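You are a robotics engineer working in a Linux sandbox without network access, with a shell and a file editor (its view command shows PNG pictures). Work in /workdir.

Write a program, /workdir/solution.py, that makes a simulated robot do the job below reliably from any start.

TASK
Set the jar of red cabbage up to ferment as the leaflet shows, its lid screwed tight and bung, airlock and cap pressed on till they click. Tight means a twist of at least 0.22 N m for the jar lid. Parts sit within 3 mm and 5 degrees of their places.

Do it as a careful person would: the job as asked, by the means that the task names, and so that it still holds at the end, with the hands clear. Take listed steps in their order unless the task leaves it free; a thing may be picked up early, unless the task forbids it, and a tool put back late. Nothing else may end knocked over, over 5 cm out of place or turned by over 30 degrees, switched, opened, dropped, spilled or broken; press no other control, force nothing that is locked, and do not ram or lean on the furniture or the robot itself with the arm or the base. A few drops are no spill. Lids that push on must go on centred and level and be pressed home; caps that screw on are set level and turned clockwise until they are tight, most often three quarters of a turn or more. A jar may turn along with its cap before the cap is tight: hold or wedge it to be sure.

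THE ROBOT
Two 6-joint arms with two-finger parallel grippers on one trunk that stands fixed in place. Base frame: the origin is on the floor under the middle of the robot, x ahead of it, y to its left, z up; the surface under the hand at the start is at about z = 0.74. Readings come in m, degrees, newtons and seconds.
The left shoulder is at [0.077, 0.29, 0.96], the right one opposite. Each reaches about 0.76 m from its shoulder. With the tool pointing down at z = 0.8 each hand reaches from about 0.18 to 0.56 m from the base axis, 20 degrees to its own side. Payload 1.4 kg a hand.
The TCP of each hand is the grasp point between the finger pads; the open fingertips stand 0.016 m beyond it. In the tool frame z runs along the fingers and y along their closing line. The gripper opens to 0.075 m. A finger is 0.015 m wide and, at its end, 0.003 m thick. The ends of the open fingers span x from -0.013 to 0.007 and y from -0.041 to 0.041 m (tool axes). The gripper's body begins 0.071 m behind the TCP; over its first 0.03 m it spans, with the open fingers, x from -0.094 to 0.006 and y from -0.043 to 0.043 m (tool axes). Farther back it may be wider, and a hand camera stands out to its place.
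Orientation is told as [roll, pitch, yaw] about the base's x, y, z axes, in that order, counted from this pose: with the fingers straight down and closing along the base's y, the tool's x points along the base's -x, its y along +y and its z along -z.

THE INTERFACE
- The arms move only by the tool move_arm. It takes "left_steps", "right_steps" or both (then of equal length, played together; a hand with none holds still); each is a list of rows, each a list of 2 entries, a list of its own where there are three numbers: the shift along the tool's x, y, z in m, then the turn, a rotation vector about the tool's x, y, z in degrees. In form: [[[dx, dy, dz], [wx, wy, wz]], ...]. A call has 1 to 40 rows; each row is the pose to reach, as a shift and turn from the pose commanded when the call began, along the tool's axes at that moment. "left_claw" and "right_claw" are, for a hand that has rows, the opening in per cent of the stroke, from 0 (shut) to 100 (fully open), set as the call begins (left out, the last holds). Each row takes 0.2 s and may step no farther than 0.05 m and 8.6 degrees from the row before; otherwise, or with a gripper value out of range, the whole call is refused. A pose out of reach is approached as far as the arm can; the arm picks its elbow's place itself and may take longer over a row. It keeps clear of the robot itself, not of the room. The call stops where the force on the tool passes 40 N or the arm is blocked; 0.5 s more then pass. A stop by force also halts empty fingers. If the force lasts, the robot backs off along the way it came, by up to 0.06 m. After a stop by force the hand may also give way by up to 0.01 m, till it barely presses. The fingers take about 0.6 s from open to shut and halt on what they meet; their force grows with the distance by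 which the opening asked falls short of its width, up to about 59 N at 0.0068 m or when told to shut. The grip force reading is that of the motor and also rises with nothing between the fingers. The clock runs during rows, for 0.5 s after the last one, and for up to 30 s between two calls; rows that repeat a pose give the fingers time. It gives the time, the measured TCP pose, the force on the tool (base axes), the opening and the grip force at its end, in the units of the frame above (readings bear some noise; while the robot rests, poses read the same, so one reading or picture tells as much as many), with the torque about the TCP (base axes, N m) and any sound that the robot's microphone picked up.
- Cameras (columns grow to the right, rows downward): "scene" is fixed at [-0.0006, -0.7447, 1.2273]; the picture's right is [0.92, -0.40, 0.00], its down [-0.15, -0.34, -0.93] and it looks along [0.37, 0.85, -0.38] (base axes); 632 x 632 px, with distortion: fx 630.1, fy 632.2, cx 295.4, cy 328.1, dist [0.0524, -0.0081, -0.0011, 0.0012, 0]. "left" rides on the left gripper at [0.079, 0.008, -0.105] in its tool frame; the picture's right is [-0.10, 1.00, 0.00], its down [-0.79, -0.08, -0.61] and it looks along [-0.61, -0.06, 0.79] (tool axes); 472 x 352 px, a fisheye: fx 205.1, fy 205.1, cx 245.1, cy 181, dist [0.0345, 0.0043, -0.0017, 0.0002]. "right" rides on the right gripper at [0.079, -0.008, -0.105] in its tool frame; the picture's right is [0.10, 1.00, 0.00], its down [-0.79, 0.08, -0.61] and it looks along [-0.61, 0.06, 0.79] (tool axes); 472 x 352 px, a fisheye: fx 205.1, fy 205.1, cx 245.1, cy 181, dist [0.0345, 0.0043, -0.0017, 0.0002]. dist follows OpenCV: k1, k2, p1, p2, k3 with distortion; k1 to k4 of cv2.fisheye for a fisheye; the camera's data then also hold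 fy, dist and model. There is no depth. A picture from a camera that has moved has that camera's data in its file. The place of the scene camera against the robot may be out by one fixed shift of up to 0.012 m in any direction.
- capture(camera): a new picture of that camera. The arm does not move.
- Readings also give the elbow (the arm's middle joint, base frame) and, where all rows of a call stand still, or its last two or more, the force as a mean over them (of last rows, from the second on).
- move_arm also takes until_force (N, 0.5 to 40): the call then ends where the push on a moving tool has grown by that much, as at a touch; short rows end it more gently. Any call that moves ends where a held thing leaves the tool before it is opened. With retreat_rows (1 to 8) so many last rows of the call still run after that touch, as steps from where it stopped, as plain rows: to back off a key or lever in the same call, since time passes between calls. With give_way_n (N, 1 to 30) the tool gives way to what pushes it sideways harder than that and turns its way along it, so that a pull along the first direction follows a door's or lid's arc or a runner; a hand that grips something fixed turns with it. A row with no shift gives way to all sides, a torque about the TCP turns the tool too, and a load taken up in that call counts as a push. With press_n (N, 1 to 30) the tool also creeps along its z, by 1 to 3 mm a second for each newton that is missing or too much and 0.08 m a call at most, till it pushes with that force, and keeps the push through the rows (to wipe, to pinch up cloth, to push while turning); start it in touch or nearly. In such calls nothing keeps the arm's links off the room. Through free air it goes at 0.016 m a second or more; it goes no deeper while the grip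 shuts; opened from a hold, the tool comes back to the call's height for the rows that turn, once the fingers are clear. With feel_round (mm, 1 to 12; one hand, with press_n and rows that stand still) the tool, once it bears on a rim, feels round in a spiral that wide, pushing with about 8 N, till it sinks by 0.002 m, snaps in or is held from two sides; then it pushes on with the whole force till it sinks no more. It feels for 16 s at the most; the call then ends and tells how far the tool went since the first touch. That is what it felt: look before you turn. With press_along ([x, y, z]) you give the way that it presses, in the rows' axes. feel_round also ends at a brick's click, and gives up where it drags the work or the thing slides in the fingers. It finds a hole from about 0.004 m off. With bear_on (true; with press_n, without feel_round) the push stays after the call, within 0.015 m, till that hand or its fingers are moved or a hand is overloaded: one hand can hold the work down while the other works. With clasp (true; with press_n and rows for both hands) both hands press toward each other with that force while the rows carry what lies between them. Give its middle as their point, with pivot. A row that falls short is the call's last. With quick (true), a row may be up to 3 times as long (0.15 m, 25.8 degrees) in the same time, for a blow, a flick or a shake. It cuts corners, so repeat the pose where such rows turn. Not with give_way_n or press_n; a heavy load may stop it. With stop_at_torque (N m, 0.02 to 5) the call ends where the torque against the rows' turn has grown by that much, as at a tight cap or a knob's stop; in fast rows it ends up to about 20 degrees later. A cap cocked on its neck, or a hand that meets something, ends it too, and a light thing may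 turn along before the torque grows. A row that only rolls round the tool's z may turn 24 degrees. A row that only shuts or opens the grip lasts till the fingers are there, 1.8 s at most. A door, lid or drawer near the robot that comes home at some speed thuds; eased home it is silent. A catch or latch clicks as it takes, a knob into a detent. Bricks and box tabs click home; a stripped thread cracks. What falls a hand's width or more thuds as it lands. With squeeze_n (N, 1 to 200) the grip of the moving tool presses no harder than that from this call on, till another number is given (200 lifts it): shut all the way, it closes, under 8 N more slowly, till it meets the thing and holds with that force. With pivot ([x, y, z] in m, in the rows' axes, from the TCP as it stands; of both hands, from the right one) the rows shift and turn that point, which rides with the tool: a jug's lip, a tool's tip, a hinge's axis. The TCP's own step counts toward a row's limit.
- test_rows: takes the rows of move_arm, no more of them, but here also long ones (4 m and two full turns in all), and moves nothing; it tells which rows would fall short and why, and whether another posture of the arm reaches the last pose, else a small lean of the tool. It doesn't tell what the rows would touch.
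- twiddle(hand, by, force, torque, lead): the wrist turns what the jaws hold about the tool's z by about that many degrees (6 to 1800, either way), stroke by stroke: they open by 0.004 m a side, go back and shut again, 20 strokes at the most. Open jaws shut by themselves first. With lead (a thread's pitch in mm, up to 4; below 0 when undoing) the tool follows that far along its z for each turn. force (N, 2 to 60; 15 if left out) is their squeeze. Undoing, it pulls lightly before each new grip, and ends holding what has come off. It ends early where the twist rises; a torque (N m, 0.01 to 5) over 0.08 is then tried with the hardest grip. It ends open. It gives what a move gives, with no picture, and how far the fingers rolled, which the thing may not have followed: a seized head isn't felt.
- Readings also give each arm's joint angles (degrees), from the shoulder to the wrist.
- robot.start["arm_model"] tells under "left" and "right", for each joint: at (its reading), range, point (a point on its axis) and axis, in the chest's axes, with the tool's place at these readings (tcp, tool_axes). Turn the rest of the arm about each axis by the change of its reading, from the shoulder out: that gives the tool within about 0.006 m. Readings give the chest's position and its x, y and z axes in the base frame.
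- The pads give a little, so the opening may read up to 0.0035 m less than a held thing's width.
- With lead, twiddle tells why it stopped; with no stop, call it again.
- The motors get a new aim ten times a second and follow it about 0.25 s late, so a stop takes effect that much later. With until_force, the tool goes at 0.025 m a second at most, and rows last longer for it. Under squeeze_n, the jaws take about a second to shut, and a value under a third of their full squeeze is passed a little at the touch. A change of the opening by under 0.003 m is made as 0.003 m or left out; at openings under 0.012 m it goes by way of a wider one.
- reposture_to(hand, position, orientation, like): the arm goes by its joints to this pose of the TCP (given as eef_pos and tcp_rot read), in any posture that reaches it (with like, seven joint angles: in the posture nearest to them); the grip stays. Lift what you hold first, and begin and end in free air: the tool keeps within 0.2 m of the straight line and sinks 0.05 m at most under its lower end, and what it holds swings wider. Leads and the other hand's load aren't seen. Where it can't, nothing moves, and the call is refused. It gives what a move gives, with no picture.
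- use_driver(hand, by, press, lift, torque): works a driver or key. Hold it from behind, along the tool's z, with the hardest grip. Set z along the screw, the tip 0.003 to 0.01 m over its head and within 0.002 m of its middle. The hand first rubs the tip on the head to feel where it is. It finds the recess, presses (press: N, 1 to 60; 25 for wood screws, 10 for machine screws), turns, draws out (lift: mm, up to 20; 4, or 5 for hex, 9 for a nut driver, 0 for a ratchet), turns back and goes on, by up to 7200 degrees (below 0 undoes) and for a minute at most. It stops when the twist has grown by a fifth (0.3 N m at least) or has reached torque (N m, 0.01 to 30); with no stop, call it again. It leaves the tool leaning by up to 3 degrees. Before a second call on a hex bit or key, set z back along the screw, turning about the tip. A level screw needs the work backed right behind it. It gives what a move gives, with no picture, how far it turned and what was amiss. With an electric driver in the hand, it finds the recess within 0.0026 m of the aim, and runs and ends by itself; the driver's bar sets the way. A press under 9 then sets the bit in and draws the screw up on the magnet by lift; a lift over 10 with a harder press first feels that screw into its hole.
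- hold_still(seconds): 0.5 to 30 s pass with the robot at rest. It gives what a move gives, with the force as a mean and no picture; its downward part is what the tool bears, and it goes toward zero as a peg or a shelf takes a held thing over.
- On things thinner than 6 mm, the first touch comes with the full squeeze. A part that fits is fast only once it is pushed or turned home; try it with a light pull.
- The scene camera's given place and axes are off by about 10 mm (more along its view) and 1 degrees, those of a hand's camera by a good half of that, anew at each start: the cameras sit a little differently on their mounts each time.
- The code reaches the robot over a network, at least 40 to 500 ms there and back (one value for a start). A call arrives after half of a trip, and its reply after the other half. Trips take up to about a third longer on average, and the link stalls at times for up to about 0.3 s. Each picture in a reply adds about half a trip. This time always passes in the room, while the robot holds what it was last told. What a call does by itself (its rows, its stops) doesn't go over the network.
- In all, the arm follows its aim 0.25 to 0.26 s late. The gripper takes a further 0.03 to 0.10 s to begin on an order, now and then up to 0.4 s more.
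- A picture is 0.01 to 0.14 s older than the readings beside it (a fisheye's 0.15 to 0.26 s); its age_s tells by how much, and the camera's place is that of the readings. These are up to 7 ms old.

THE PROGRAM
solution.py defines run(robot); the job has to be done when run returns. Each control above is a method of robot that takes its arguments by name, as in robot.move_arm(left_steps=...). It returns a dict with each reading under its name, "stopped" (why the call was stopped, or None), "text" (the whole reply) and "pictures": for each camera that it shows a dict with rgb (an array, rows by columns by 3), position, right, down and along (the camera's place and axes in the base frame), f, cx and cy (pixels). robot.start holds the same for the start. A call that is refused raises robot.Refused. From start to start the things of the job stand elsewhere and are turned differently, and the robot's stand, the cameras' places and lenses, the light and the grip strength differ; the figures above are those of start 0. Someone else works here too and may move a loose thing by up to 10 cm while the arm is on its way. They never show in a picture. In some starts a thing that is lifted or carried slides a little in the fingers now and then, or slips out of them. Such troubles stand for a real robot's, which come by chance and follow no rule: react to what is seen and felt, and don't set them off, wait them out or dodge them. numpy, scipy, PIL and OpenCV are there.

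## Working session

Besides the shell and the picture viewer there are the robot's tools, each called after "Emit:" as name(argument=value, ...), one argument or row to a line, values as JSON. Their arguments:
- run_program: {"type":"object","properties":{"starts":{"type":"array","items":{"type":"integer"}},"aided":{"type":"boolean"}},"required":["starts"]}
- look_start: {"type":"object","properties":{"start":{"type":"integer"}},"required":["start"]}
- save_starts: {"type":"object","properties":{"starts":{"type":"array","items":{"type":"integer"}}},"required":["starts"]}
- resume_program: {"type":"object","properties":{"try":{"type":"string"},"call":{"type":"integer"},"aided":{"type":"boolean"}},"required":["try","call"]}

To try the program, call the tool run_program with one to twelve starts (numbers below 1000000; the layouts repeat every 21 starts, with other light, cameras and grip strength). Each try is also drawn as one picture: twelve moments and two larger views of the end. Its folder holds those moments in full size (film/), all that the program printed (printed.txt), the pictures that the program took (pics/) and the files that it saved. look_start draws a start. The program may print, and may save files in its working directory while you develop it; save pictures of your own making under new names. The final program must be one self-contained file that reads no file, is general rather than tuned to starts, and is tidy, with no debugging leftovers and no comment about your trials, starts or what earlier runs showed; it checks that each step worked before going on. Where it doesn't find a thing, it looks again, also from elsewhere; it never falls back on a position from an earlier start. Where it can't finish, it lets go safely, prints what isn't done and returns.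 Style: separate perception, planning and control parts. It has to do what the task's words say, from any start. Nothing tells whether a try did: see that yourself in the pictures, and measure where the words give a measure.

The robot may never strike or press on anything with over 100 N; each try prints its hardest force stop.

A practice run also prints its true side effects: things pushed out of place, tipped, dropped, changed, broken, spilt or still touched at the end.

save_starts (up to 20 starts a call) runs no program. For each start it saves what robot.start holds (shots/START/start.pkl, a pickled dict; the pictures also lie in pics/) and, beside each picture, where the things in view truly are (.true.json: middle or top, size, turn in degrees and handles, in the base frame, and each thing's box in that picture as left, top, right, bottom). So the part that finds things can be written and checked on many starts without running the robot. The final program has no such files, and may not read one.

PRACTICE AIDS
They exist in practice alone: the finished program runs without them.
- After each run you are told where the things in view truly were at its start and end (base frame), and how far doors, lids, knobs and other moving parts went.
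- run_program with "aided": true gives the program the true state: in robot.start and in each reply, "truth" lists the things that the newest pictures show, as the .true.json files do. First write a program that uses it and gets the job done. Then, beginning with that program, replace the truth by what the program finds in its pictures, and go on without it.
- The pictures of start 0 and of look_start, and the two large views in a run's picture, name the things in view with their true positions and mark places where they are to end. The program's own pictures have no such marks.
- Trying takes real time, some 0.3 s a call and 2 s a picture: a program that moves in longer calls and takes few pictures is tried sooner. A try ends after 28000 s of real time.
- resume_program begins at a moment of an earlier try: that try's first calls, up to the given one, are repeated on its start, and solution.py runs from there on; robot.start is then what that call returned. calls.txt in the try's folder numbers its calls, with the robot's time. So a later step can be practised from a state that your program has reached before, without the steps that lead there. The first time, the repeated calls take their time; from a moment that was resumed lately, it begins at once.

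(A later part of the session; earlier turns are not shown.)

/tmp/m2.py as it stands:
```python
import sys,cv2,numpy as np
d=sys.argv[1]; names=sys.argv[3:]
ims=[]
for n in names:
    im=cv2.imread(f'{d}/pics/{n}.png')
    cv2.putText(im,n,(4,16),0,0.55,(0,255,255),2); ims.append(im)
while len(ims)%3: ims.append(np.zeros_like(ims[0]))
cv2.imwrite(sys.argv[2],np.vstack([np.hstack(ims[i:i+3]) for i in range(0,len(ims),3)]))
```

```bash
cd /workdir && python3 /tmp/m2.py runs/051_start2326 /tmp/a.png 358_left 372_left 373_right 377_left 382_left 384_left 386_left 388_left 390_left; for n in 377 382 384 420 422 427; do cat runs/051_start2326/pics/${n}_left.json | cut -c1-170; echo; done; sed -n 300,392p runs/051_start2326/calls.txt | tr '\n' ';'
```

```text
{"position": [0.3669, 0.2709, 0.8433], "right": [0.0878, 0.9933, 0.0748], "down": [0.1531, -0.0877, 0.9843], "along": [0.9843, -0.075, -0.1598], "f": 205.1, "cx": 245.1, 

{"position": [0.2083, 0.2063, 1.1349], "right": [0.8931, 0.4496, 0.0161], "down": [0.3041, -0.6295, 0.715], "along": [0.3316, -0.6336, -0.6989], "f": 205.1, "cx": 245.1, 

{"position": [0.2441, 0.1561, 1.1267], "right": [0.399, 0.9165, 0.0296], "down": [0.5066, -0.2472, 0.826], "along": [0.7643, -0.3145, -0.5629], "f": 205.1, "cx": 245.1, "

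{"position": [0.4323, 0.3029, 0.8658], "right": [0.4982, 0.8617, 0.095], "down": [0.247, -0.2461, 0.9373], "along": [0.8311, -0.4436, -0.3355], "f": 205.1, "cx": 245.1, "

{"position": [0.4347, 0.3036, 0.837], "right": [0.5059, 0.8573, 0.0959], "down": [0.2445, -0.2491, 0.9371], "along": [0.8272, -0.4506, -0.3357], "f": 205.1, "cx": 245.1, 

{"position": [0.4351, 0.3023, 0.8665], "right": [0.5166, 0.8513, 0.0921], "down": [0.2492, -0.2524, 0.935], "along": [0.8192, -0.4599, -0.3425], "f": 205.1, "cx": 245.1, 

300 473.6 s move_arm;301 474.9 s move_arm;302 479.2 s move_arm;303 479.4 s capture;304 480.9 s move_arm;305 483.1 s move_arm;306 485.0 s move_arm;307 486.9 s move_arm;308 488.8 s move_arm;309 490.7 s move_arm;310 492.6 s move_arm;311 494.5 s move_arm;312 495.8 s move_arm;313 497.1 s move_arm;314 498.4 s move_arm;315 502.7 s move_arm;316 502.9 s capture;317 504.4 s move_arm;318 506.4 s move_arm;319 508.5 s move_arm;320 510.4 s move_arm;321 512.3 s move_arm;322 514.2 s move_arm;323 516.2 s move_arm;324 518.1 s move_arm;325 519.6 s move_arm;326 521.0 s move_arm;327 522.9 s move_arm;328 528.5 s move_arm;329 528.6 s capture;330 528.9 s capture;331 535.0 s move_arm;332 539.1 s move_arm;333 539.3 s capture;334 540.9 s move_arm;335 543.0 s move_arm;336 544.4 s move_arm;337 548.5 s move_arm;338 548.7 s capture;339 551.3 s move_arm;340 551.5 s capture;341 554.5 s move_arm;342 554.7 s capture;343 558.7 s move_arm;344 558.9 s capture;345 562.1 s move_arm;346 562.3 s capture;347 565.0 s move_arm;348 565.1 s capture;349 568.2 s move_arm;350 568.4 s capture;351 571.0 s move_arm;352 575.5 s move_arm;353 575.7 s capture;354 578.3 s move_arm;355 578.5 s capture;356 581.5 s move_arm;357 581.7 s capture;358 585.7 s move_arm;359 585.9 s capture;360 589.1 s move_arm;361 589.4 s capture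;362 592.0 s move_arm;363 592.2 s capture;364 595.2 s move_arm;365 595.4 s capture;366 598.0 s move_arm;367 604.7 s move_arm;368 604.9 s capture;369 608.9 s move_arm;370 609.1 s capture;371 613.2 s move_arm;372 613.4 s capture;373 620.1 s move_arm;374 620.3 s capture;375 622.3 s move_arm;376 622.5 s capture;377 624.2 s move_arm;378 626.1 s move_arm;379 628.2 s move_arm;380 628.4 s capture;381 634.7 s move_arm;382 634.9 s capture;383 637.4 s move_arm;384 644.1 s move_arm;385 644.3 s capture;386 644.6 s capture;387 647.0 s move_arm;388 648.2 s move_arm;389 649.6 s move_arm;390 650.9 s move_arm;391 652.2 s move_arm;392 653.5 s move_arm;
```

View /tmp/a.png

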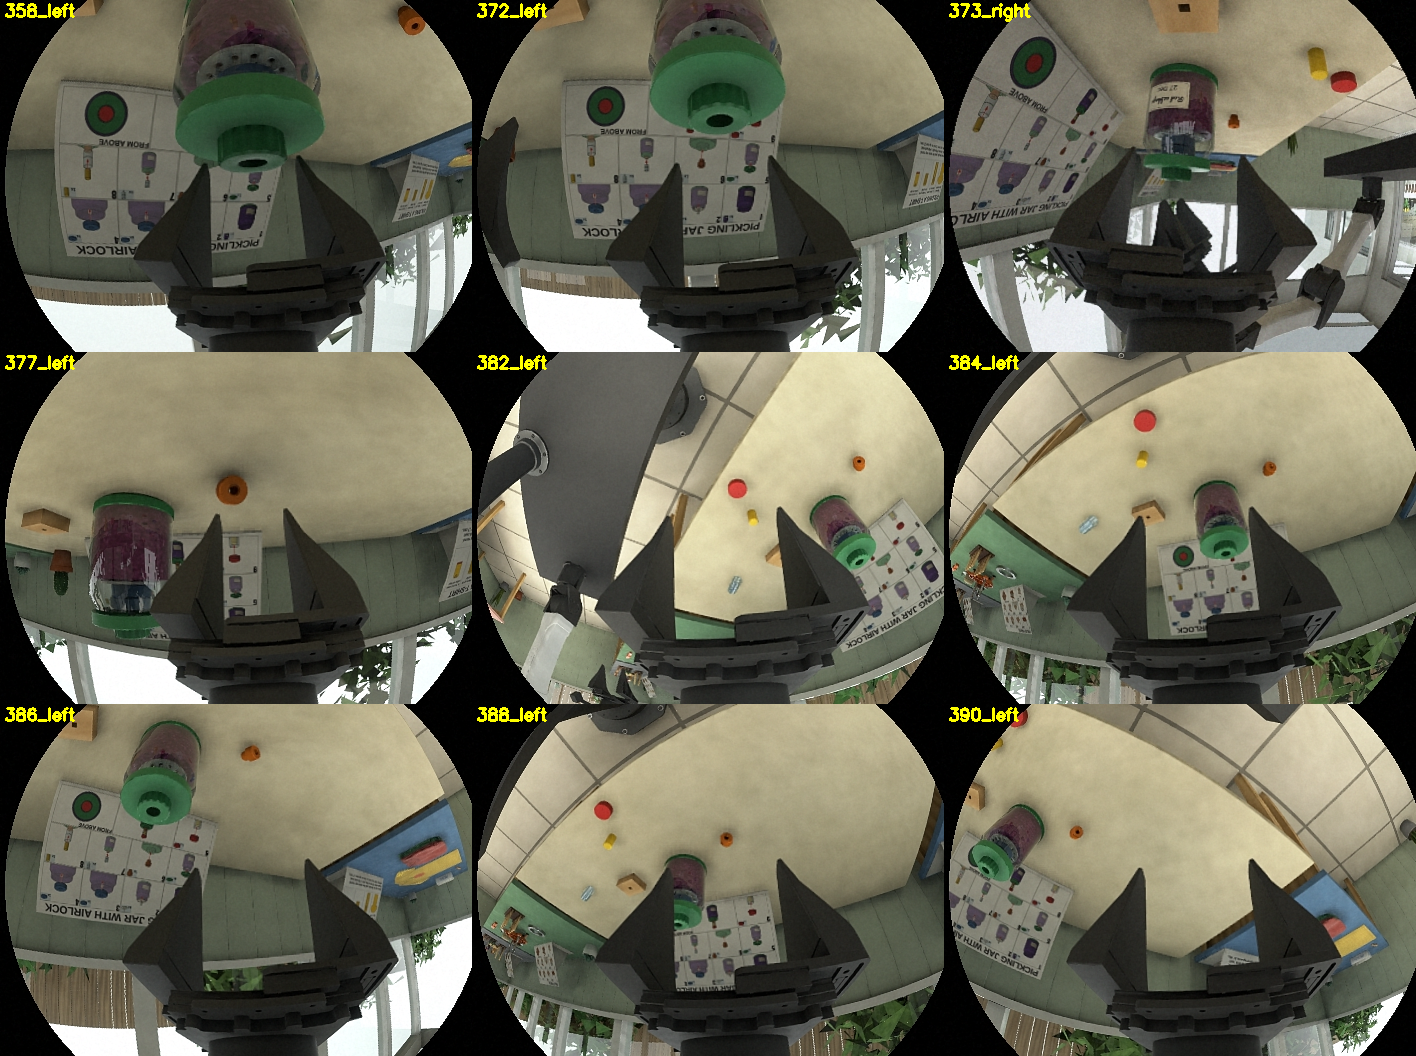

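```bash
cd /workdir && cat src/30_planning.py
```

```text
# =============================================================================
# Planning: clearances, grasps and paths
# =============================================================================

# Spheres in the tool (x, y, z, radius) that cover a finger, with y counted from its pad, and the hand.
FINGER_SPHERES = MM * np.array([
    (4, 1.5, 13, 3), (-3, 1.5, 13, 3), (3, 2.5, 3, 4), (-12, 2, 3, 4), (2, 4, -10, 5), (-10, 3, -10, 5),
    (-22, 2, -10, 5), (0, 7, -24, 8), (-15, 5, -24, 8), (-32, 3, -24, 8), (-3, 11, -40, 13),
    (-22, 8, -40, 12), (-42, 7, -38, 12), (-60, 7, -42, 12), (-80, 3, -48, 11), (-4, 13, -54, 16),
    (-30, 12, -55, 16), (-55, 11, -57, 15), (-80, 9, -59, 15)])
HAND_SPHERES = MM * np.array(
    [(x, y, -76, 22) for x in (-10, -44, -78) for y in (-28, 0, 28)]
    + [(-44, 0, z, 38) for z in (-105, -140, -175)]
    + [(88, -8, -117, 25), (88, 8, -117, 25), (55, 0, -125, 15), (20, 0, -125, 15)])
LINK_RADII = MM * np.array([50, 50, 55, 55, 50, 50, 50, 50, 45, 45])

BEAM = (np.array([-0.10, -0.485, 0.83]), np.array([0.17, 0.485, 0.91]))
NECK_RADIUS, JAR_HEIGHT = 0.043, 0.15
WIDE_BERTH, NARROW_BERTH = 0.02, 0.008

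# The point of the tool that is put on a thing's axis, and the end of the shut fingers.
GRASP_POINT, FINGERTIP = np.array([0.001, 0.0, 0.008]), np.array([0.001, 0.0, 0.016])

# How a thing is gripped: height of the grasp, width there, squeeze (N).
Grip = namedtuple("Grip", "height width squeeze")
GRIPS = {
    "grid": Grip(0.036, 0.011, 25), "weight": Grip(0.0135, 0.054, 30),
    "lid": Grip(0.029, 0.046, 40), "bung": Grip(0.0275, 0.028, 25),
    "airlock": Grip(0.055, 0.034, 25), "float": Grip(0.035, 0.022, 15),
    "cap": Grip(0.0135, 0.042, 20),
}
RELEASE_PLAY, KNOB_OPENING = 0.003, 0.062

# How a thing is tugged. Some are pinched: at a height on the axis, where they have a width.
PINCHES = {"bung": (0.024, 0.028), "airlock": (0.009, 0.008), "float": (0.028, 0.022), "cap": (0.011, 0.042)}
# On others the shut fingers bear down, with a corner in the hole or their flat side on the stem:
# how far their end then lies beyond the axis, and how far the hand is best rolled.
HOOKS = {"weight": (0.003, 55 * DEG), "lid": (0.003, 55 * DEG), "grid": (0.012, 90 * DEG)}
HOOK_GAP = 0.005

HEADINGS = np.arange(-180, 180, 10) * DEG
TILTS = np.arange(-140, 141, 5) * DEG
ROLLS = np.array([0, -10, 10, -18, 18, -24, 24, -28, 28, -32, 32]) * DEG
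TILT_STRAINS = 0.25 * np.minimum(np.abs(TILTS), 1.2) ** 2
RELAY_STRAIN, RELAY_COST = 1.4, 0.6

Pick = namedtuple("Pick", "side hand relay")
Tug = namedtuple("Tug", "side hand opening twist")
Stroke = namedtuple("Stroke", "side tilt first last")


def open_width(kind, T):
    return GRIPS[kind].width + 2 * (0.005 if is_lying(T) else 0.008)


def hand_on(kind, heading, tilt):
    """Pose of the tool, in a thing's own axes, that grips it with this heading and tilt."""
    R = hand_rotation(heading, tilt)
    return pose(R, UP * GRIPS[kind].height - R @ GRASP_POINT)


def robot_spheres(world, side, q, opening, load=np.zeros((0, 4))):
    """Centres and radii of spheres that cover an arm, its hand and what that holds."""
    finger = FINGER_SPHERES + [0, opening / 2, 0, 0]
    spheres = np.vstack([finger, finger * [1, -1, 1, 1], HAND_SPHERES, load])
    tool = world.tool(side, q)
    hand = spheres[:, :3] @ np.swapaxes(tool[..., :3, :3], -1, -2) + tool[..., None, :3, 3]
    _, points, axes = arm_chain(side, q + world.joint_errors(side, q))
    _, shoulder, elbow, wrist, palm, _ = np.moveaxis(points + world.errors[side][10:13], -2, 0)
    links = ([shoulder + share * (elbow - shoulder) for share in (0.5, 0.75, 1)]
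             + [elbow + share * (wrist - elbow) for share in (0.25, 0.5, 0.75, 1)]
             + [(wrist + palm) / 2, palm, palm + 0.062 * axes[..., 4, :]])
    return np.concatenate([hand, np.stack(links, -2)], -2), np.r_[spheres[:, 3], LINK_RADII]


def load_spheres(kind, T):
    """Small spheres on the rims of a thing at pose T."""
    points = np.vstack([rim_points(radius, z, 10)[0] for radius, bottom, top in SHAPES[kind] for z in (bottom, top)])
    return np.c_[carry(T, points), np.full(len(points), 1 * MM)]


def ring_distance(points, inner, outer, bottom, top):
    radius = np.hypot(points[..., 0], points[..., 1])
    across = np.maximum(inner - radius, radius - outer)
    along = np.maximum(bottom - points[..., 2], points[..., 2] - top)
    return np.hypot(np.maximum(across, 0), np.maximum(along, 0)) + np.minimum(np.maximum(across, along), 0)


def solid_rings(kind):
    if kind == "jar":
        return [(NECK_RADIUS, radius_of("jar"), 0.0, JAR_HEIGHT), (-1, NECK_RADIUS, 0.0, height_of("cabbage"))]
    if kind == "stand":
        return [(-1, 0.042, 0.0, height_of("stand"))]
    return [(-1, radius, bottom, top) for radius, bottom, top in SHAPES[kind]]


class Room:
    """What one arm has to keep clear of. moved gives things other poses; None takes them away."""

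    def __init__(self, world, side, opening, q=None, moved=None, laden=True):
        self.world, self.side, self.opening, self.margin = world, side, opening, 0.0
        poses = {name: thing.pose for name, thing in world.things.items() if thing.holder is None}
        poses.update(moved or {})
        self.solids = [(inverse(T), solid_rings(world.things[name].kind))
                       for name, T in poses.items() if T is not None]
        self.load = np.vstack([np.zeros((0, 4))] + [load_spheres(thing.kind, thing.pose)
                              for thing in world.things.values() if laden and thing.holder == side])
        other = other_side(side)
        self.other_arm = robot_spheres(world, other, PARKED[other] if q is None else q[other], STROKE)

    def solid_gaps(self, points):
        """The distance of each point from the nearest thing that stands on the table."""
        gaps = [np.full(points.shape[:-1], 1.0)]
        for back, rings in self.solids:
            local = carry(back, points)
            gaps += [ring_distance(local, *ring) for ring in rings]
        if self.world.leaflet is not None:
            x, y, z = np.moveaxis(carry(inverse(self.world.leaflet), points), -1, 0)
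            gaps.append(np.max([(LEAFLET_LEAN * z - x) / np.hypot(1, LEAFLET_LEAN), x - 0.2,
                                np.abs(y) - LEAFLET_WIDTH / 2, z - LEAFLET_HEIGHT], 0) - 0.012)
        return np.min(gaps, 0)

    def clearance(self, q):
        """The least gap between the arm and the room for each row of joint readings."""
        centres, radii = robot_spheres(self.world, self.side, np.atleast_2d(q), self.opening, self.load)
        gaps = [centres[..., 2] - TABLE_Z, length(centres - np.clip(centres, *BEAM)), self.solid_gaps(centres)]
        gaps += [ring_distance(centres - base, -1, 0.06, -0.07, 0.03) for base in ARM_BASE.values()]
        gap = (np.min(gaps, 0) - radii).min(-1)
        others, other_radii = self.other_arm
        near = length(centres - others.mean(0)).min(-1) < 0.45
        apart = length(centres[near][:, ::2, None] - others[::2]) - radii[::2, None] - other_radii[::2]
        gap[near] = np.minimum(gap[near], apart.min((1, 2), initial=1) - 0.03)
        return gap - self.margin

    def strain(self, T, lifts=(0.0,)):
        """How awkward each tool pose is, also when raised by each lift; infinite if it can't be had."""
        flat = T.reshape(-1, 4, 4)
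        cost = np.zeros(len(flat))
        for lift in lifts:
            rows = np.flatnonzero(np.isfinite(cost))
            q = self.world.joints_for(self.side, shifted(flat[rows], lift * UP))
            slack, gap = joint_room(q), np.zeros(len(rows))
            if (slack > 0).any():
                gap[slack > 0] = self.clearance(q[slack > 0])
            slack, spare = np.maximum(slack, 0) / DEG, np.maximum(gap, 0) / MM
            each = (np.exp(-slack / 5) + 1.5 * np.exp(-slack / 1.5) + np.exp(-spare / 2)
                    + 0.15 * q[:, 4] ** 2 + 0.04 * q[:, 5] ** 2)
            cost[rows] = np.where(gap > 0, np.maximum(cost[rows], each), np.inf)
        return cost.reshape(T.shape[:-2])


def grasp_options(kind, T):
    """Tool poses that grip a thing at T, one row for each of the TILTS.

    One that is upside down is taken close over the table. A lying one may also be taken from somewhat aside,
    with less depth to stay clear of the table.
    """
    if not is_lying(T):
        lower = 0 if is_upright(T) else GRIPS[kind].height - height_of(kind) + 0.0135
        return T @ shifted(hand_on(kind, HEADINGS, TILTS[:, None]), -lower * UP)
    rolls = np.r_[ROLLS, ROLLS]
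    headings = heading_of(T[2, :2]) + rolls + np.repeat([0, np.pi], len(ROLLS))
    short = max(0.014 - radius_of(kind), 0) + 0.007 * np.abs(rolls)
    return T @ hand_on(kind, headings, TILTS[:, None]) @ pose(p=np.outer(-short, UP))


def pick_lift(kind, T):
    """How far over its grasp the hand stops to look at a thing."""
    return 0.035 + (height_of(kind) - GRIPS[kind].height if is_upright(T) else radius_of(kind))


def pick_strains(world, side, name, T):
    """For each of the TILTS, the easiest way to pick a thing from T or put it there, and its strain."""
    kind = world.things[name].kind
    options = grasp_options(kind, T)
    lift = pick_lift(kind, T)
    room = Room(world, side, open_width(kind, T), moved={name: T}, laden=False)
    strain = room.strain(options, (0, lift / 3, lift)) + 4 * options[..., 2, 1] ** 2
    able = np.isfinite(strain)
    centres, radii = robot_spheres(world, side, world.joints_for(side, options[able]), room.opening)
    gaps = Room(world, side, room.opening, moved={name: None}).solid_gaps(centres) - radii
    strain[able] += np.exp(-gaps.min(-1) / (7 * MM))
    best = strain.argmin(1)
    return options[np.arange(len(best)), best], strain.min(1)


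def place_strains(world, side, name, seat, lifts):
    """For each of the TILTS, the strain of bringing a thing to its seat with the best heading."""
    kind = world.things[name].kind
    room = Room(world, side, GRIPS[kind].width + 2 * RELEASE_PLAY, moved={name: None}, laden=False)
    return room.strain(grasp_options(kind, seat), lifts).min(1) + TILT_STRAINS


def plan_pick(world, name, seat, lifts, handicaps):
    """How to pick a thing up so that it can go to its seat, if need be by way of a place on the table.

    handicaps holds an added strain for each arm that has proved awkward for this, and for a further relay.
    """
    here = world.things[name].pose
    picks = {side: pick_strains(world, side, name, here) for side in SIDES}
    places = {side: place_strains(world, side, name, seat, lifts) + handicaps[side] for side in SIDES}
    best, plan = np.inf, None
    for side, (hands, strain) in picks.items():
        total = strain + places[side] + handicaps[side]
        if total.min() < best:
            best, plan = total.min(), Pick(side, hands[total.argmin()], None)
    if best < RELAY_STRAIN or not any(np.isfinite(strain).any() for _, strain in picks.values()):
        return plan
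    for spot in relay_spots(world, name, here):
        there = {side: pick_strains(world, side, name, spot)[1] for side in SIDES}
        onward = min((there[side] + places[side]).min() for side in SIDES)
        for side, (hands, strain) in picks.items():
            first = strain + there[side] + TILT_STRAINS + handicaps[side]
            total = 0.3 * first.min() + onward + RELAY_COST + handicaps["relay"]
            if total < best:
                best, plan = total, Pick(side, hands[first.argmin()], spot)
    return plan


def free_places(world, name):
    """Places where a thing can be put down for a while, the roomiest first.

    Only what lies between the things as they first stood is sure to be table top.
    """
    cells = np.dstack([MAP_X, MAP_Y])
    inside = -(cells @ world.table_borders[:, :2].T + world.table_borders[:, 2]).max(-1)
    room = np.minimum(inside + 0.015, elbow_room(world, name, cells))
    room[(MAP_X < 0.24) | (MAP_X > 0.56) | (np.abs(MAP_Y) > 0.4)] = 0
    places = []
    while len(places) < 10 and room.max() > 0.015:
        places.append(cells[np.unravel_index(room.argmax(), room.shape)])
        room[length(cells - places[-1]) < 0.07] = 0
    return places


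def relay_spots(world, name, T):
    """Poses at free places for a thing that now rests at T. One that is upside down is let fall onto its side."""
    steepest = (20 if name in SLENDER else 9) * DEG
    turns, lean = ((-0.7, 0, 0.7), 0.0) if is_lying(T) else ((-2, 2, np.pi), -steepest)
    for place in free_places(world, name):
        if is_upright(T):
            yield standing(place)
        else:
            for base, turn in product(ARM_BASE.values(), turns):
                yield lying(world.things[name].kind, place, heading_of(place - base[:2]) + turn, lean)


def tug_holds(world, side, name):
    """Tool poses that hook a thing or pinch it, not always squarely; their opening and strains."""
    kind, T = world.things[name].kind, world.things[name].pose
    away = outward(side, T)
    turns = (-45, -30, -18, -10, 0, 10, 18, 30, 45)
    turn, tilt, roll = (values.ravel() * DEG for values in np.meshgrid(turns, range(15, 76, 2), range(-110, 111, 10)))
    R = hand_rotation(heading_of(away) + turn, tilt) @ rot_z(roll)
    if kind in PINCHES:
        height, width = PINCHES[kind]
        hands, opening = pose(R, carry(T, UP * height) - R @ GRASP_POINT), width + 0.032
        strain = 3 * (R[:, :, 1] @ T[:3, 2]) ** 2
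    else:
        beyond, best_roll = HOOKS[kind]
        hands, opening = pose(R, T[:3, 3] + (height_of(kind) + HOOK_GAP) * UP + beyond * away - R @ FINGERTIP), 0.0
        strain = tilt ** 2 + (np.abs(roll) - best_roll) ** 2
    strain += Room(world, side, opening).strain(hands, (0, 0.015, 0.04))
    easiest = [index for index in strain.argsort()[:100] if np.isfinite(strain[index])]
    return hands[easiest], opening, strain[easiest]


def plan_tug(world, name):
    """How the fingertips can pull a thing over the table, and turn a lying one, so that it is easier to grip."""
    thing = world.things[name]
    body = load_spheres(thing.kind, thing.pose)[:, :3]
    best, plan = np.inf, None
    for side in SIDES:
        hands, opening, strain = tug_holds(world, side, name)
        room = Room(world, side, opening, moved={name: None})
        least_gap = min(room.solid_gaps(body).min() - 3 * MM, 0.008)
        directions = rot_z(np.arange(-75, 76, 25) * DEG) @ -outward(side, thing.pose) if len(hands) else ()
        turns = (-0.7, 0, 0.7) if is_lying(thing.pose) else (0,)
        for direction, distance, turn in product(directions, (0.03, 0.06, 0.09), turns):
            twist = np.r_[distance * direction, turn * UP]
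            paths = np.array([nudged(hands, share * twist) for share in (0.25, 0.5, 0.75, 1)])
            strains = strain + room.strain(paths).max(0)
            hand, moves = hands[strains.argmin()], paths[:, strains.argmin()] @ inverse(hands[strains.argmin()])
            if np.isfinite(strains.min()) and all(room.solid_gaps(carry(T, body)).min() > least_gap for T in moves):
                end = moves[-1] @ thing.pose
                grip = min(pick_strains(world, arm, name, end)[1].min() for arm in SIDES)
                cost = strains.min() + min(grip, 5) + 15 * min(length(end[:3, 3] - ARM_BASE[arm]) for arm in SIDES)
                if cost < best:
                    best, plan = cost, Tug(side, hand, opening, twist)
    return plan


def plan_place(room, in_hand, seat, lifts):
    """The easiest tool pose that puts a held thing on its seat, turned any way about its axis."""
    spins = np.arange(-180, 180, 2 if is_lying(seat) else 5) * DEG
    options = seat @ pose(rot_z(spins)) @ inverse(in_hand)
    strain = room.strain(options, lifts) + 3 * np.abs(options[:, 2, 1])
    return options[strain.argmin()] if np.isfinite(strain.min()) else None


def plan_put_down(room, name, spots):
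    """The first of the spots that a held thing can be put on, and the tool pose at which it meets the table there.

    If the hand has no room to put it down square on any of them, it comes down a little askew.
    """
    thing = room.world.things[name]
    spots = [spot for spot in spots if room.solid_gaps(load_spheres(thing.kind, spot)[:, :3]).min() > 2 * MM]
    for askew, spot in product(np.array([0, 4, -4, 9, -9, 15, -15]) * DEG, spots):
        turn = pose(rot_y(askew), GRASP_POINT - rot_y(askew) @ GRASP_POINT)
        if (hand := plan_place(room, turn @ thing.pose, spot, (0.004, 0.04))) is not None:
            square, touching = (load_spheres(thing.kind, T)[:, 2].min() for T in (spot, hand @ thing.pose))
            return spot, shifted(hand, max(square - touching, 0) * UP)
    return None


def plan_press(world, name):
    """The arm and the tool pose that grip a fitted part as steeply as can be, to press on it hard."""
    options = [(strain + 3 * tilt ** 2, side, hand) for side in SIDES
               for tilt, hand, strain in zip(TILTS, *pick_strains(world, side, name, world.things[name].pose))]
    cost, side, hand = min(options, key=lambda option: option[0])
    return Pick(side, hand, None) if np.isfinite(cost) else None


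def plan_stroke(world, lid):
    """A long, easy clockwise stroke on the knob of the lid at this pose, from a first to a last heading."""
    best, plan = 0.0, None
    tilts = np.arange(0, 66, 5) * DEG
    for side in SIDES:
        headings = heading_of(outward(side, lid)) + np.arange(-90, 91, 5) * DEG
        room = Room(world, side, KNOB_OPENING, moved={"lid": lid})
        for tilt, row in zip(tilts, room.strain(lid @ hand_on("lid", headings, tilts[:, None]), (0, 0.016))):
            for count in range(4, 26):
                worst = np.lib.stride_tricks.sliding_window_view(row, count + 1).max(1)
                merit = count / (1 + worst.min() + tilt ** 2) ** 2
                if merit > best:
                    best, plan = merit, Stroke(side, tilt, headings[worst.argmin() + count], headings[worst.argmin()])
    return plan


def plan_view(room, point, across, below):
    """A tool pose from which the hand's camera sees a point from close by, at right angles to across.

    The picture is also to show the jar's near side, down to so far below the point.
    """
    distance, heading, dip, bearing = np.meshgrid((0.17, 0.21, 0.26, 0.32, 0.4), HEADINGS,
                                                  np.array([5, 20, 35]) * DEG, np.array([10, 22, 34]) * DEG)
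    sight = hand_rotation(heading, np.pi / 2 - dip)[..., 2]
    R = hand_rotation(heading, np.pi / 2 - dip - bearing)
    options = pose(R, point - distance[..., None] * sight - R @ room.world.mounts[room.side][:3, 3])
    lowest_dip = np.arctan2(distance * np.sin(dip) + below, distance * np.cos(dip) - radius_of("jar"))
    room.margin = 0.03
    cost = (room.strain(options) + 6 * distance + 2 * (dip - 20 * DEG) ** 2 + 2 * np.cos(heading - across) ** 2
            + (lowest_dip - dip - bearing > 6 * DEG))
    return options.reshape(-1, 4, 4)[cost.argmin()] if np.isfinite(cost.min()) else None


def plan_close_view(world, point, heading):
    """The arm and the tool pose that show a point on the table from close by, looking about along a heading."""
    turn, dip, bearing = np.meshgrid(np.arange(-40, 41, 10) * DEG, np.array([25, 35, 45, 55]) * DEG,
                                     np.array([0, 10, 20]) * DEG)
    sight = hand_rotation(heading + turn, np.pi / 2 - dip)[..., 2]
    R = hand_rotation(heading + turn, np.pi / 2 - dip - bearing)
    best, plan = np.inf, None
    for side in (side for side in SIDES if world.held_by(side) is None):
        room = Room(world, side, STROKE)
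        room.margin = 0.012
        options = pose(R, point - 0.17 * sight - R @ world.mounts[side][:3, 3])
        lines = point - sight[..., None, :] * np.arange(0.05, 0.17, 0.02)[:, None]
        hidden = room.solid_gaps(lines).min(-1) < 0.01
        cost = room.strain(options) + 4 * turn ** 2 + 2 * dip ** 2 + np.where(hidden, np.inf, 0)
        if cost.min() < best:
            best, plan = cost.min(), (side, options.reshape(-1, 4, 4)[cost.argmin()])
    return plan


def joint_line(start, goal, step):
    count = max(1, int(np.ceil(np.abs(goal - start).max() / step)))
    return start + np.outer(np.arange(1, count + 1) / count, goal - start)


def plan_path(room, start, goal, berth):
    """Corners of a path in joint space, the goal included, that gives the room a berth; None if none is found."""
    ends = np.array([start, goal])
    end_gaps, end_tools = room.clearance(ends), room.world.tool(room.side, ends)

    def is_clear(a, b):
        q = joint_line(a, b, 1.5 * DEG)
        away = length(forward(room.side, q)[:, None, :3, 3] - forward(room.side, ends)[:, :3, 3])
        needed = np.minimum((end_gaps - 2 * MM + 0.15 * away).min(1), berth)
        return np.all(room.clearance(q) > needed)

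    if is_clear(start, goal):
        return [goal]
    random = np.random.default_rng(0)
    raised = [room.world.joints_for(room.side, shifted(end_tools, UP * lift)) for lift in (0.03, 0.06, 0.12, 0.2)]
    for count, scatter in ((150, 0.15), (400, 0.4)):
        between = start + random.uniform(-0.1, 1.1, (count, 1)) * (goal - start)
        nodes = np.vstack(raised + [between + random.normal(0, scatter, (count, 6))])
        nodes = nodes[joint_room(nodes) > 0]
        nodes = np.vstack([ends, nodes[room.clearance(nodes) > berth]])
        costs = length((nodes[:, None] - nodes) * [1.5, 1.5, 1.2, 0.8, 0.6, 0.3]) + 0.1
        checked = set()
        for _ in range(300):
            previous = dijkstra(costs, indices=1, return_predecessors=True)[1]
            if previous[0] < 0:
                break
            route = [0]
            while route[-1] != 1:
                route.append(previous[route[-1]])
            for a, b in set(zip(route, route[1:])) - checked:
                checked.add((a, b))
                if not is_clear(nodes[a], nodes[b]):
                    costs[a, b] = costs[b, a] = 0
            if all(costs[a, b] for a, b in zip(route, route[1:])):
                return list(nodes[route[1:]])
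    return None
```

```bash
cd /workdir && cp solution.py /tmp/final_051.py && python3 dev/build.py dev dev/full.py && cat src/10_geometry.py | sed -n 1,400p | grep -n "SHAPES\|def lying\|def is_lying\|def is_upright\|TOPPLING\|SLENDER" ; grep -n "SHAPES = " -A 22 src/*.py; grep -n "def lying" -A 25 src/*.py
```

```text
27:SHAPES = {
198:    return SHAPES[kind][-1][2]
202:    return max(radius for radius, _, _ in SHAPES[kind])
209:def is_upright(T):
213:def is_lying(T):
221:def lying(kind, xy, yaw, lean=0.0):
224:    height = max(radius * np.cos(lean) - z * np.sin(lean) for radius, *ends in SHAPES[kind] for z in ends)
src/10_geometry.py:27:SHAPES = {
src/10_geometry.py-28-    "jar": [(0.0565, 0.002, 0.011)],
src/10_geometry.py-29-    "cabbage": [(0.052, 0.011, 0.100)],
src/10_geometry.py-30-    "grid": [(0.040, 0.004, 0.0045), (0.0055, 0.0045, 0.043), (0.003, 0.043, 0.046)],
src/10_geometry.py-31-    "weight": [(0.0265, 0.0005, 0.016)],
src/10_geometry.py-32-    "lid": [(0.0518, 0.0, 0.0142), (0.023, 0.0142, 0.033)],
src/10_geometry.py-33-    "bung": [(0.009, 0.0, 0.014), (0.014, 0.014, 0.030)],
src/10_geometry.py-34-    "airlock": [(0.004, 0.0, 0.025), (0.017, 0.025, 0.0805)],
src/10_geometry.py-35-    "float": [(0.011, 0.0, 0.036)],
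src/10_geometry.py-36-    "sunk float": [(0.011, 0.0, 0.036)],
src/10_geometry.py-37-    "cap": [(0.0207, 0.0, 0.016)],
src/10_geometry.py-38-    "stand": [(0.037, 0.0, 0.024)],
src/10_geometry.py-39-}
src/10_geometry.py-40-
src/10_geometry.py-41-
src/10_geometry.py-42-def axis_rotation(axis, angle):
src/10_geometry.py-43-    """Rotation about a coordinate axis. Like most helpers here it also takes arrays of its values."""
src/10_geometry.py-44-    i, j = (axis + 1) % 3, (axis + 2) % 3
src/10_geometry.py-45-    R = np.zeros(np.shape(angle) + (3, 3))
src/10_geometry.py-46-    R[..., axis, axis] = 1
src/10_geometry.py-47-    R[..., i, i] = R[..., j, j] = np.cos(angle)
src/10_geometry.py-48-    R[..., j, i], R[..., i, j] = np.sin(angle), -np.sin(angle)
src/10_geometry.py-49-    return R
src/10_geometry.py:221:def lying(kind, xy, yaw, lean=0.0):
src/10_geometry.py-222-    """A thing on its side on the table, its middle over xy, its top end towards yaw and raised by lean."""
src/10_geometry.py-223-    R = rot_z(yaw) @ rot_y(np.pi / 2 - lean)
src/10_geometry.py-224-    height = max(radius * np.cos(lean) - z * np.sin(lean) for radius, *ends in SHAPES[kind] for z in ends)
src/10_geometry.py-225-    return pose(R, np.r_[xy[:2] - R[:2, 2] * height_of(kind) / 2, TABLE_Z + height])
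src/10_geometry.py-226-
src/10_geometry.py-227-
```

Emit:
run_program(
  starts=[2326,2414],
  aided=true,
)

```text
start 2326: the program ran to its end; ended at 896 s after 574 calls; force stops 0; side effects: none; picture: runs/052_start2326/film.png
truly, at the start (base frame, m): pickling jar middle [0.601, 0.1, 0.815], turned 16.0 degrees; pressing grid middle [0.379, 0.208, 0.763], turned 168.0 degrees; pickle weight middle [0.687, 0.511, 0.748], turned -106.0 degrees; pickle weight middle [0.579, 0.341, 0.748], turned -52.0 degrees; airlock float middle [0.419, -0.006, 0.758], turned 147.0 degrees; jar lid middle [0.435, 0.438, 0.756], turned 13.0 degrees; rubber bung middle [0.5, 0.265, 0.755], turned -5.0 degrees; airlock middle [0.533, -0.273, 0.757], turned 105.0 degrees; airlock cap middle [0.351, 0.038, 0.748], turned -109.0 degrees
truly, at the end (base frame, m): pickling jar middle [0.6, 0.099, 0.815], turned 14.0 degrees; pressing grid middle [0.599, 0.099, 0.863], turned 166.0 degrees; pickle weight middle [0.599, 0.099, 0.852], turned -148.0 degrees; pickle weight middle [0.6, 0.099, 0.868], turned -91.0 degrees; airlock float middle [0.598, 0.098, 0.956], turned 167.0 degrees; jar lid middle [0.6, 0.099, 0.895], turned -28.0 degrees; rubber bung middle [0.6, 0.099, 0.912], turned -26.0 degrees; airlock middle [0.6, 0.099, 0.945], turned -146.0 degrees; airlock cap middle [0.6, 0.099, 0.98], turned -89.0 degrees

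start 2414: the program ran to its end; ended at 457 s after 338 calls; force stops 0; side effects: none; picture: runs/052_start2414/film.png
truly, at the start (base frame, m): pickling jar middle [0.391, 0.002, 0.815], turned 71.0 degrees; pressing grid middle [0.493, 0.173, 0.763], turned 122.0 degrees; pickle weight middle [0.212, 0.096, 0.748], turned -161.0 degrees; pickle weight middle [0.196, 0.227, 0.748], turned -180.0 degrees; airlock float middle [0.604, -0.12, 0.758], turned 93.0 degrees; jar lid middle [0.147, 0.514, 0.756], turned -136.0 degrees; rubber bung middle [0.388, 0.193, 0.755], turned 102.0 degrees; airlock middle [0.497, -0.106, 0.757], turned -51.0 degrees; airlock cap middle [0.551, 0.099, 0.748], turned 0.0 degrees; leaflet middle [0.542, 0.405, 0.873], turned -56.0 degrees; airlock stand middle [0.56, -0.016, 0.752], turned -50.0 degrees
truly, at the end (base frame, m): pickling jar middle [0.391, 0.002, 0.815], turned 71.0 degrees; pressing grid middle [0.392, 0.003, 0.863], turned 92.0 degrees; pickle weight middle [0.393, 0.004, 0.852], turned 55.0 degrees; pickle weight middle [0.393, 0.003, 0.868], turned 102.0 degrees; airlock float middle [0.604, -0.12, 0.758], turned 93.0 degrees; jar lid middle [0.391, 0.002, 0.903], turned -23.0 degrees; rubber bung middle [0.388, 0.193, 0.755], turned 102.0 degrees; airlock middle [0.497, -0.106, 0.757], turned -51.0 degrees; airlock cap middle [0.551, 0.099, 0.748], turned 0.0 degrees; leaflet middle [0.542, 0.405, 0.873], turned -56.0 degrees
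Fitting the weight 2: the left arm was stopped: stopped in row 6 (left hand): the held thing left the tool; the commanded pose is now the measured one.
Fitting the lid: the left arm didn't get where it should.
Fitting the lid: the left arm didn't get where it should.
Fitting the lid: the left arm didn't get where it should.
Fitting the lid: the left arm didn't get where it should.
Fitting the lid: the left arm didn't get where it should.
Fitting the lid: the left arm didn't get where it should.
Fitting the lid: the left arm didn't get where it should.
GAVE UP the lid could not be fitted
```

```bash
cd /workdir && grep -n "=====\|!!\|^--" runs/052_start2414/trace.txt | sed -n 1,80p | cut -c1-200; n=$(grep -n "^-- screw_lid" runs/052_start2414/trace.txt | head -1 | cut -d: -f1); sed -n "$((n-6)),$((n+110))p" runs/052_start2414/trace.txt | cut -c1-190
```

```text
1:-- scan
35:===== grid
36:-- grasp grid left
51:-- bring grid
63:-- enter grid
112:===== grid true[  1.   1. 123.] tilt0 est[  0.   0. 123.] tilt0.0 err[-1. -1. -0.]
114:===== weight 1
115:-- grasp weight 1 left
129:-- put_down weight 1
140:-- grasp weight 1 left
153:-- bring weight 1
164:-- enter weight 1
208:===== weight 1 true[  1.   1. 112.] tilt0 est[ -0.3  -0.5 111.9] tilt0.0 err[-1.3 -1.5 -0.1]
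210:===== weight 2
211:-- grasp weight 2 left
225:-- put_down weight 2
227:!! Fitting the weight 2: the left arm was stopped: stopped in row 6 (left hand): the held thing left the tool; the commanded pose is now the measured one.
228:-- recover
232:-- scan
265:-- grasp weight 2 right
279:-- bring weight 2
291:-- enter weight 2
369:===== weight 2 true[  2.   1. 128.] tilt0 est[  0.2  -0.3 127.9] tilt0.0 err[-1.8 -1.3 -0.1]
371:===== lid
372:-- grasp lid left
386:-- bring lid
399:-- enter lid
430:-- screw_lid
432:!! Fitting the lid: the left arm didn't get where it should.
433:-- recover
440:-- screw_lid
442:!! Fitting the lid: the left arm didn't get where it should.
443:-- recover
450:-- screw_lid
452:!! Fitting the lid: the left arm didn't get where it should.
453:-- recover
460:-- screw_lid
462:!! Fitting the lid: the left arm didn't get where it should.
463:-- recover
470:-- screw_lid
472:!! Fitting the lid: the left arm didn't get where it should.
473:-- recover
480:-- screw_lid
482:!! Fitting the lid: the left arm didn't get where it should.
483:-- recover
490:-- screw_lid
492:!! Fitting the lid: the left arm didn't get where it should.
493:-- recover
497:!! GAVE UP the lid could not be fitted
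499:-- recover
#289 capture left
#290 capture right
   seen l.lid:108/123 l.bung:44/44 l.float:41/41 l.cap:59/59 l.airlock:102/117 r.cab:61/143 r.jar:48/87 r.lid:120/120 r.float:49/49 r.cap:48/48 r.airlock:97/97
   held lid true[  0.   0. 163.] tilt0 est[ -0.5  -1.  163.5] tilt0.4 err[-0.5 -1.   0.5] inhand [1.4 0.1 8.3] sd [0.4 0.1 0.5]
#291 t407 move l n2 d[0. 0. 0.] {'left_claw': 69.33} -> p[394.5   9.4 914.9] F[ 0.2 -0.2  0.1] M[0.02, -0.01, 0.01] w51.5 g0  
#292 t409 move l n6 d[ 25.5  -1.9 -31.5]  -> p[394.6   9.4 942.6] F[ 0.4 -0.3 -0.3] M[0.03, 0.02, -0.03] w51.5 g0  
-- screw_lid
#293 t410 move l n32 d[ 126.5 -513.2   -7.3]  -> p[394.6   9.3 942.7] F[-0.2 -1.5 -0.4] M[0.01, -0.01, 0.04] w51.5 g0  
!! Fitting the lid: the left arm didn't get where it should.
-- recover
#294 t411 move l n3 d[0. 0. 0.]  -> p[394.6   9.3 942.8] F[ 0.1 -0.2 -0.7] M[-0.02, 0.02, 0.02] w51.5 g0  
#295 t412 move l n7 d[ 31.5  -2.6 -38.7]  -> p[394.6   9.3 942.8] F[ 0.4 -0.5 -0.5] M[0.0, -0.03, 0.0] w51.5 g0  
#296 t413 move r n3 d[-0.5 -0.2 -0.4]  -> p[ 418.  -167.1  969.3] F[ 0.   0.1 -0.2] M[0.03, -0.01, 0.02] w75.0 g0  
#297 capture left
#298 capture right
   seen l.lid:103/118 l.bung:40/40 l.float:38/38 l.cap:55/55 l.airlock:100/112 r.cab:52/144 r.jar:47/87 r.lid:140/164 r.float:49/49 r.cap:48/48 r.airlock:97/97
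-- screw_lid
#299 t414 move l n32 d[ 127.1 -513.2   -6.6]  -> p[394.7   9.3 942.9] F[ 0.1 -0.3 -0.7] M[-0.01, -0.01, 0.0] w51.5 g0  
!! Fitting the lid: the left arm didn't get where it should.
-- recover
#300 t415 move l n3 d[ 0. -0. -0.]  -> p[394.7   9.2 943. ] F[ 0.5 -0.3 -0.5] M[-0.06, -0.01, 0.0] w51.5 g0  
#301 t416 move l n7 d[ 31.4  -2.4 -38.7]  -> p[394.7   9.2 943. ] F[ 0.3 -0.5 -0.8] M[-0.04, -0.03, 0.0] w51.5 g0  
#302 t417 move r n3 d[0. 0. 0.]  -> p[ 418.  -167.1  969.3] F[-0.1  0.   0.2] M[0.01, 0.0, 0.01] w75.0 g0  
#303 capture left
#304 capture right
   seen l.lid:102/117 l.bung:40/40 l.float:38/38 l.cap:55/55 l.airlock:85/112 r.cab:63/144 r.jar:47/87 r.lid:129/163 r.float:49/49 r.cap:48/48 r.airlock:97/97
-- screw_lid
#305 t419 move l n32 d[ 126.9 -513.3   -7.3]  -> p[394.7   9.2 943.1] F[0.1 0.  0.4] M[0.02, 0.03, 0.0] w51.5 g0  
!! Fitting the lid: the left arm didn't get where it should.
-- recover
#306 t420 move l n3 d[ 0. -0. -0.]  -> p[394.7   9.2 943.1] F[ 0.2 -0.2 -0.2] M[-0.05, 0.0, 0.02] w51.5 g0  
#307 t421 move l n7 d[ 31.4  -2.5 -38.6]  -> p[394.7   9.2 943.1] F[ 0.1 -0.7 -0.9] M[-0.01, -0.03, 0.0] w51.5 g0  
#308 t422 move r n3 d[0. 0. 0.]  -> p[ 418.  -167.1  969.3] F[0.  0.  0.1] M[0.01, -0.02, -0.01] w75.0 g0  
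#309 capture left
#310 capture right
   seen l.lid:104/118 l.bung:40/40 l.float:38/38 l.cap:55/55 l.airlock:99/112 r.cab:61/143 r.jar:47/87 r.lid:143/163 r.float:49/49 r.cap:48/48 r.airlock:97/97
-- screw_lid
#311 t424 move l n32 d[ 126.9 -513.3   -7.2]  -> p[394.8   9.3 943.2] F[ 0.5 -0.4  0.3] M[0.03, 0.02, 0.0] w51.5 g0  
!! Fitting the lid: the left arm didn't get where it should.
-- recover
#312 t425 move l n3 d[ 0. -0. -0.]  -> p[394.8   9.3 943.2] F[ 0.1 -0.6 -0.2] M[0.01, -0.05, 0.0] w51.5 g0  
#313 t426 move l n7 d[ 31.4  -2.5 -38.6]  -> p[394.8   9.2 943.3] F[ 0.4 -0.1  0. ] M[0.0, 0.0, -0.03] w51.5 g0  
#314 t427 move r n3 d[0. 0. 0.]  -> p[ 418.  -167.1  969.3] F[ 0.1  0.3 -0.1] M[0.03, 0.01, 0.02] w75.0 g0  
#315 capture left
#316 capture right
   seen l.lid:103/117 l.bung:40/40 l.float:38/38 l.cap:55/55 l.airlock:97/112 r.cab:59/143 r.jar:47/87 r.lid:138/167 r.float:49/49 r.cap:48/48 r.airlock:97/97
-- screw_lid
#317 t428 move l n32 d[ 126.7 -513.3   -7.1]  -> p[394.8   9.2 943.3] F[ 0.2 -0.1 -0.1] M[0.01, 0.01, 0.02] w51.5 g0  
!! Fitting the lid: the left arm didn't get where it should.
-- recover
#318 t429 move l n3 d[ 0. -0. -0.]  -> p[394.8   9.2 943.3] F[ 0.4 -0.4 -0. ] M[0.02, 0.02, -0.02] w51.5 g0  
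#319 t430 move l n7 d[ 31.4  -2.5 -38.6]  -> p[394.8   9.2 943.3] F[ 0.6  0.  -1.2] M[0.0, -0.03, 0.02] w51.5 g0  
#320 t431 move r n3 d[0. 0. 0.]  -> p[ 418.  -167.1  969.3] F[0.  0.4 0. ] M[0.0, 0.0, -0.01] w75.0 g0  
#321 capture left
#322 capture right
   seen l.lid:103/117 l.bung:40/40 l.float:38/38 l.cap:55/55 l.airlock:97/109 r.cab:61/143 r.jar:48/87 r.lid:133/171 r.float:49/49 r.cap:48/48 r.airlock:97/97
-- screw_lid
#323 t433 move l n32 d[ 126.7 -513.3   -8. ]  -> p[394.8   9.2 943.4] F[ 1.2 -0.8 -0.2] M[-0.01, 0.01, 0.02] w51.5 g0  
!! Fitting the lid: the left arm didn't get where it should.
-- recover
#324 t434 move l n3 d[-0. -0.  0.]  -> p[394.8   9.2 943.4] F[ 0.2 -0.5 -0.2] M[0.02, 0.01, -0.03] w51.5 g0  
#325 t435 move l n7 d[ 31.4  -2.5 -38.6]  -> p[394.8   9.2 943.4] F[-1.3  0.2 -0.1] M[0.02, -0.01, 0.04] w51.5 g0  
#326 t436 move r n3 d[0. 0. 0.]  -> p[ 418.  -167.1  969.3] F[-0.   0.2 -0.1] M[0.01, 0.0, -0.01] w75.0 g0  
#327 capture left
#328 capture right
   seen l.lid:104/118 l.bung:40/40 l.float:38/38 l.cap:55/55 l.airlock:96/109 r.cab:57/143 r.jar:47/87 r.lid:141/167 r.float:49/49 r.cap:48/48 r.airlock:97/97
-- screw_lid
#329 t437 move l n32 d[ 127.3 -513.1   -7.4]  -> p[394.8   9.2 943.5] F[ 0.7 -0.8  0.6] M[-0.01, -0.02, 0.0] w51.5 g0  
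!! Fitting the lid: the left arm didn't get where it should.
-- recover
#330 t439 move l n3 d[ 0. -0.  0.]  -> p[394.8   9.2 943.5] F[ 0.2 -0.3 -0.1] M[0.0, 0.02, 0.02] w51.5 g0  
#331 t439 move l n7 d[ 31.4  -2.5 -38.6]  -> p[394.8   9.2 943.5] F[-0.1 -0.8  1.4] M[0.0, -0.01, 0.01] w51.5 g0  
#332 t441 move r n3 d[0. 0. 0.]  -> p[ 418.  -167.1  969.3] F[-0.2  0.3 -0.1] M[0.04, -0.01, 0.02] w75.0 g0  
!! GAVE UP the lid could not be fitted
#333 t441 move l n32 d[ 127.2 -513.1   -7.3]  -> p[394.8   9.2 943.5] F[-0.4  0.3 -1. ] M[0.01, 0.02, -0.01] w51.5 g0  
-- recover
#334 t443 move l n3 d[ 0. -0.  0.]  -> p[394.8   9.2 943.5] F[ 0.2 -0.5 -0.1] M[0.03, 0.05, 0.02] w51.5 g0  
#335 t443 move l n7 d[ 31.4  -2.5 -38.6]  -> p[394.8   9.2 943.5] F[ 0.  -0.3 -0.1] M[-0.06, -0.01, -0.02] w51.5 g0  
#336 t445 move r n3 d[0. 0. 0.]  -> p[ 418.  -167.1  969.3] F[-0.1 -0.1 -0.1] M[-0.01, 0.0, -0.01] w75.0 g0  
#337 t450 move r n25 d[ 180.4  238.1 -254.3]  -> p[ 224.7 -497.8 1059.4] F[ 0.7 -0.7  0.9] M[-0.01, 0.01, 0.01] w75.0 g0  
#338 t457 move l n32 d[ 127.2 -513.1   -7.3]  -> p[ 224.5  497.2 1062.9] F[0.8 0.8 0.7] M[0.02, 0.0, 0.01] w51.5 g0  
```

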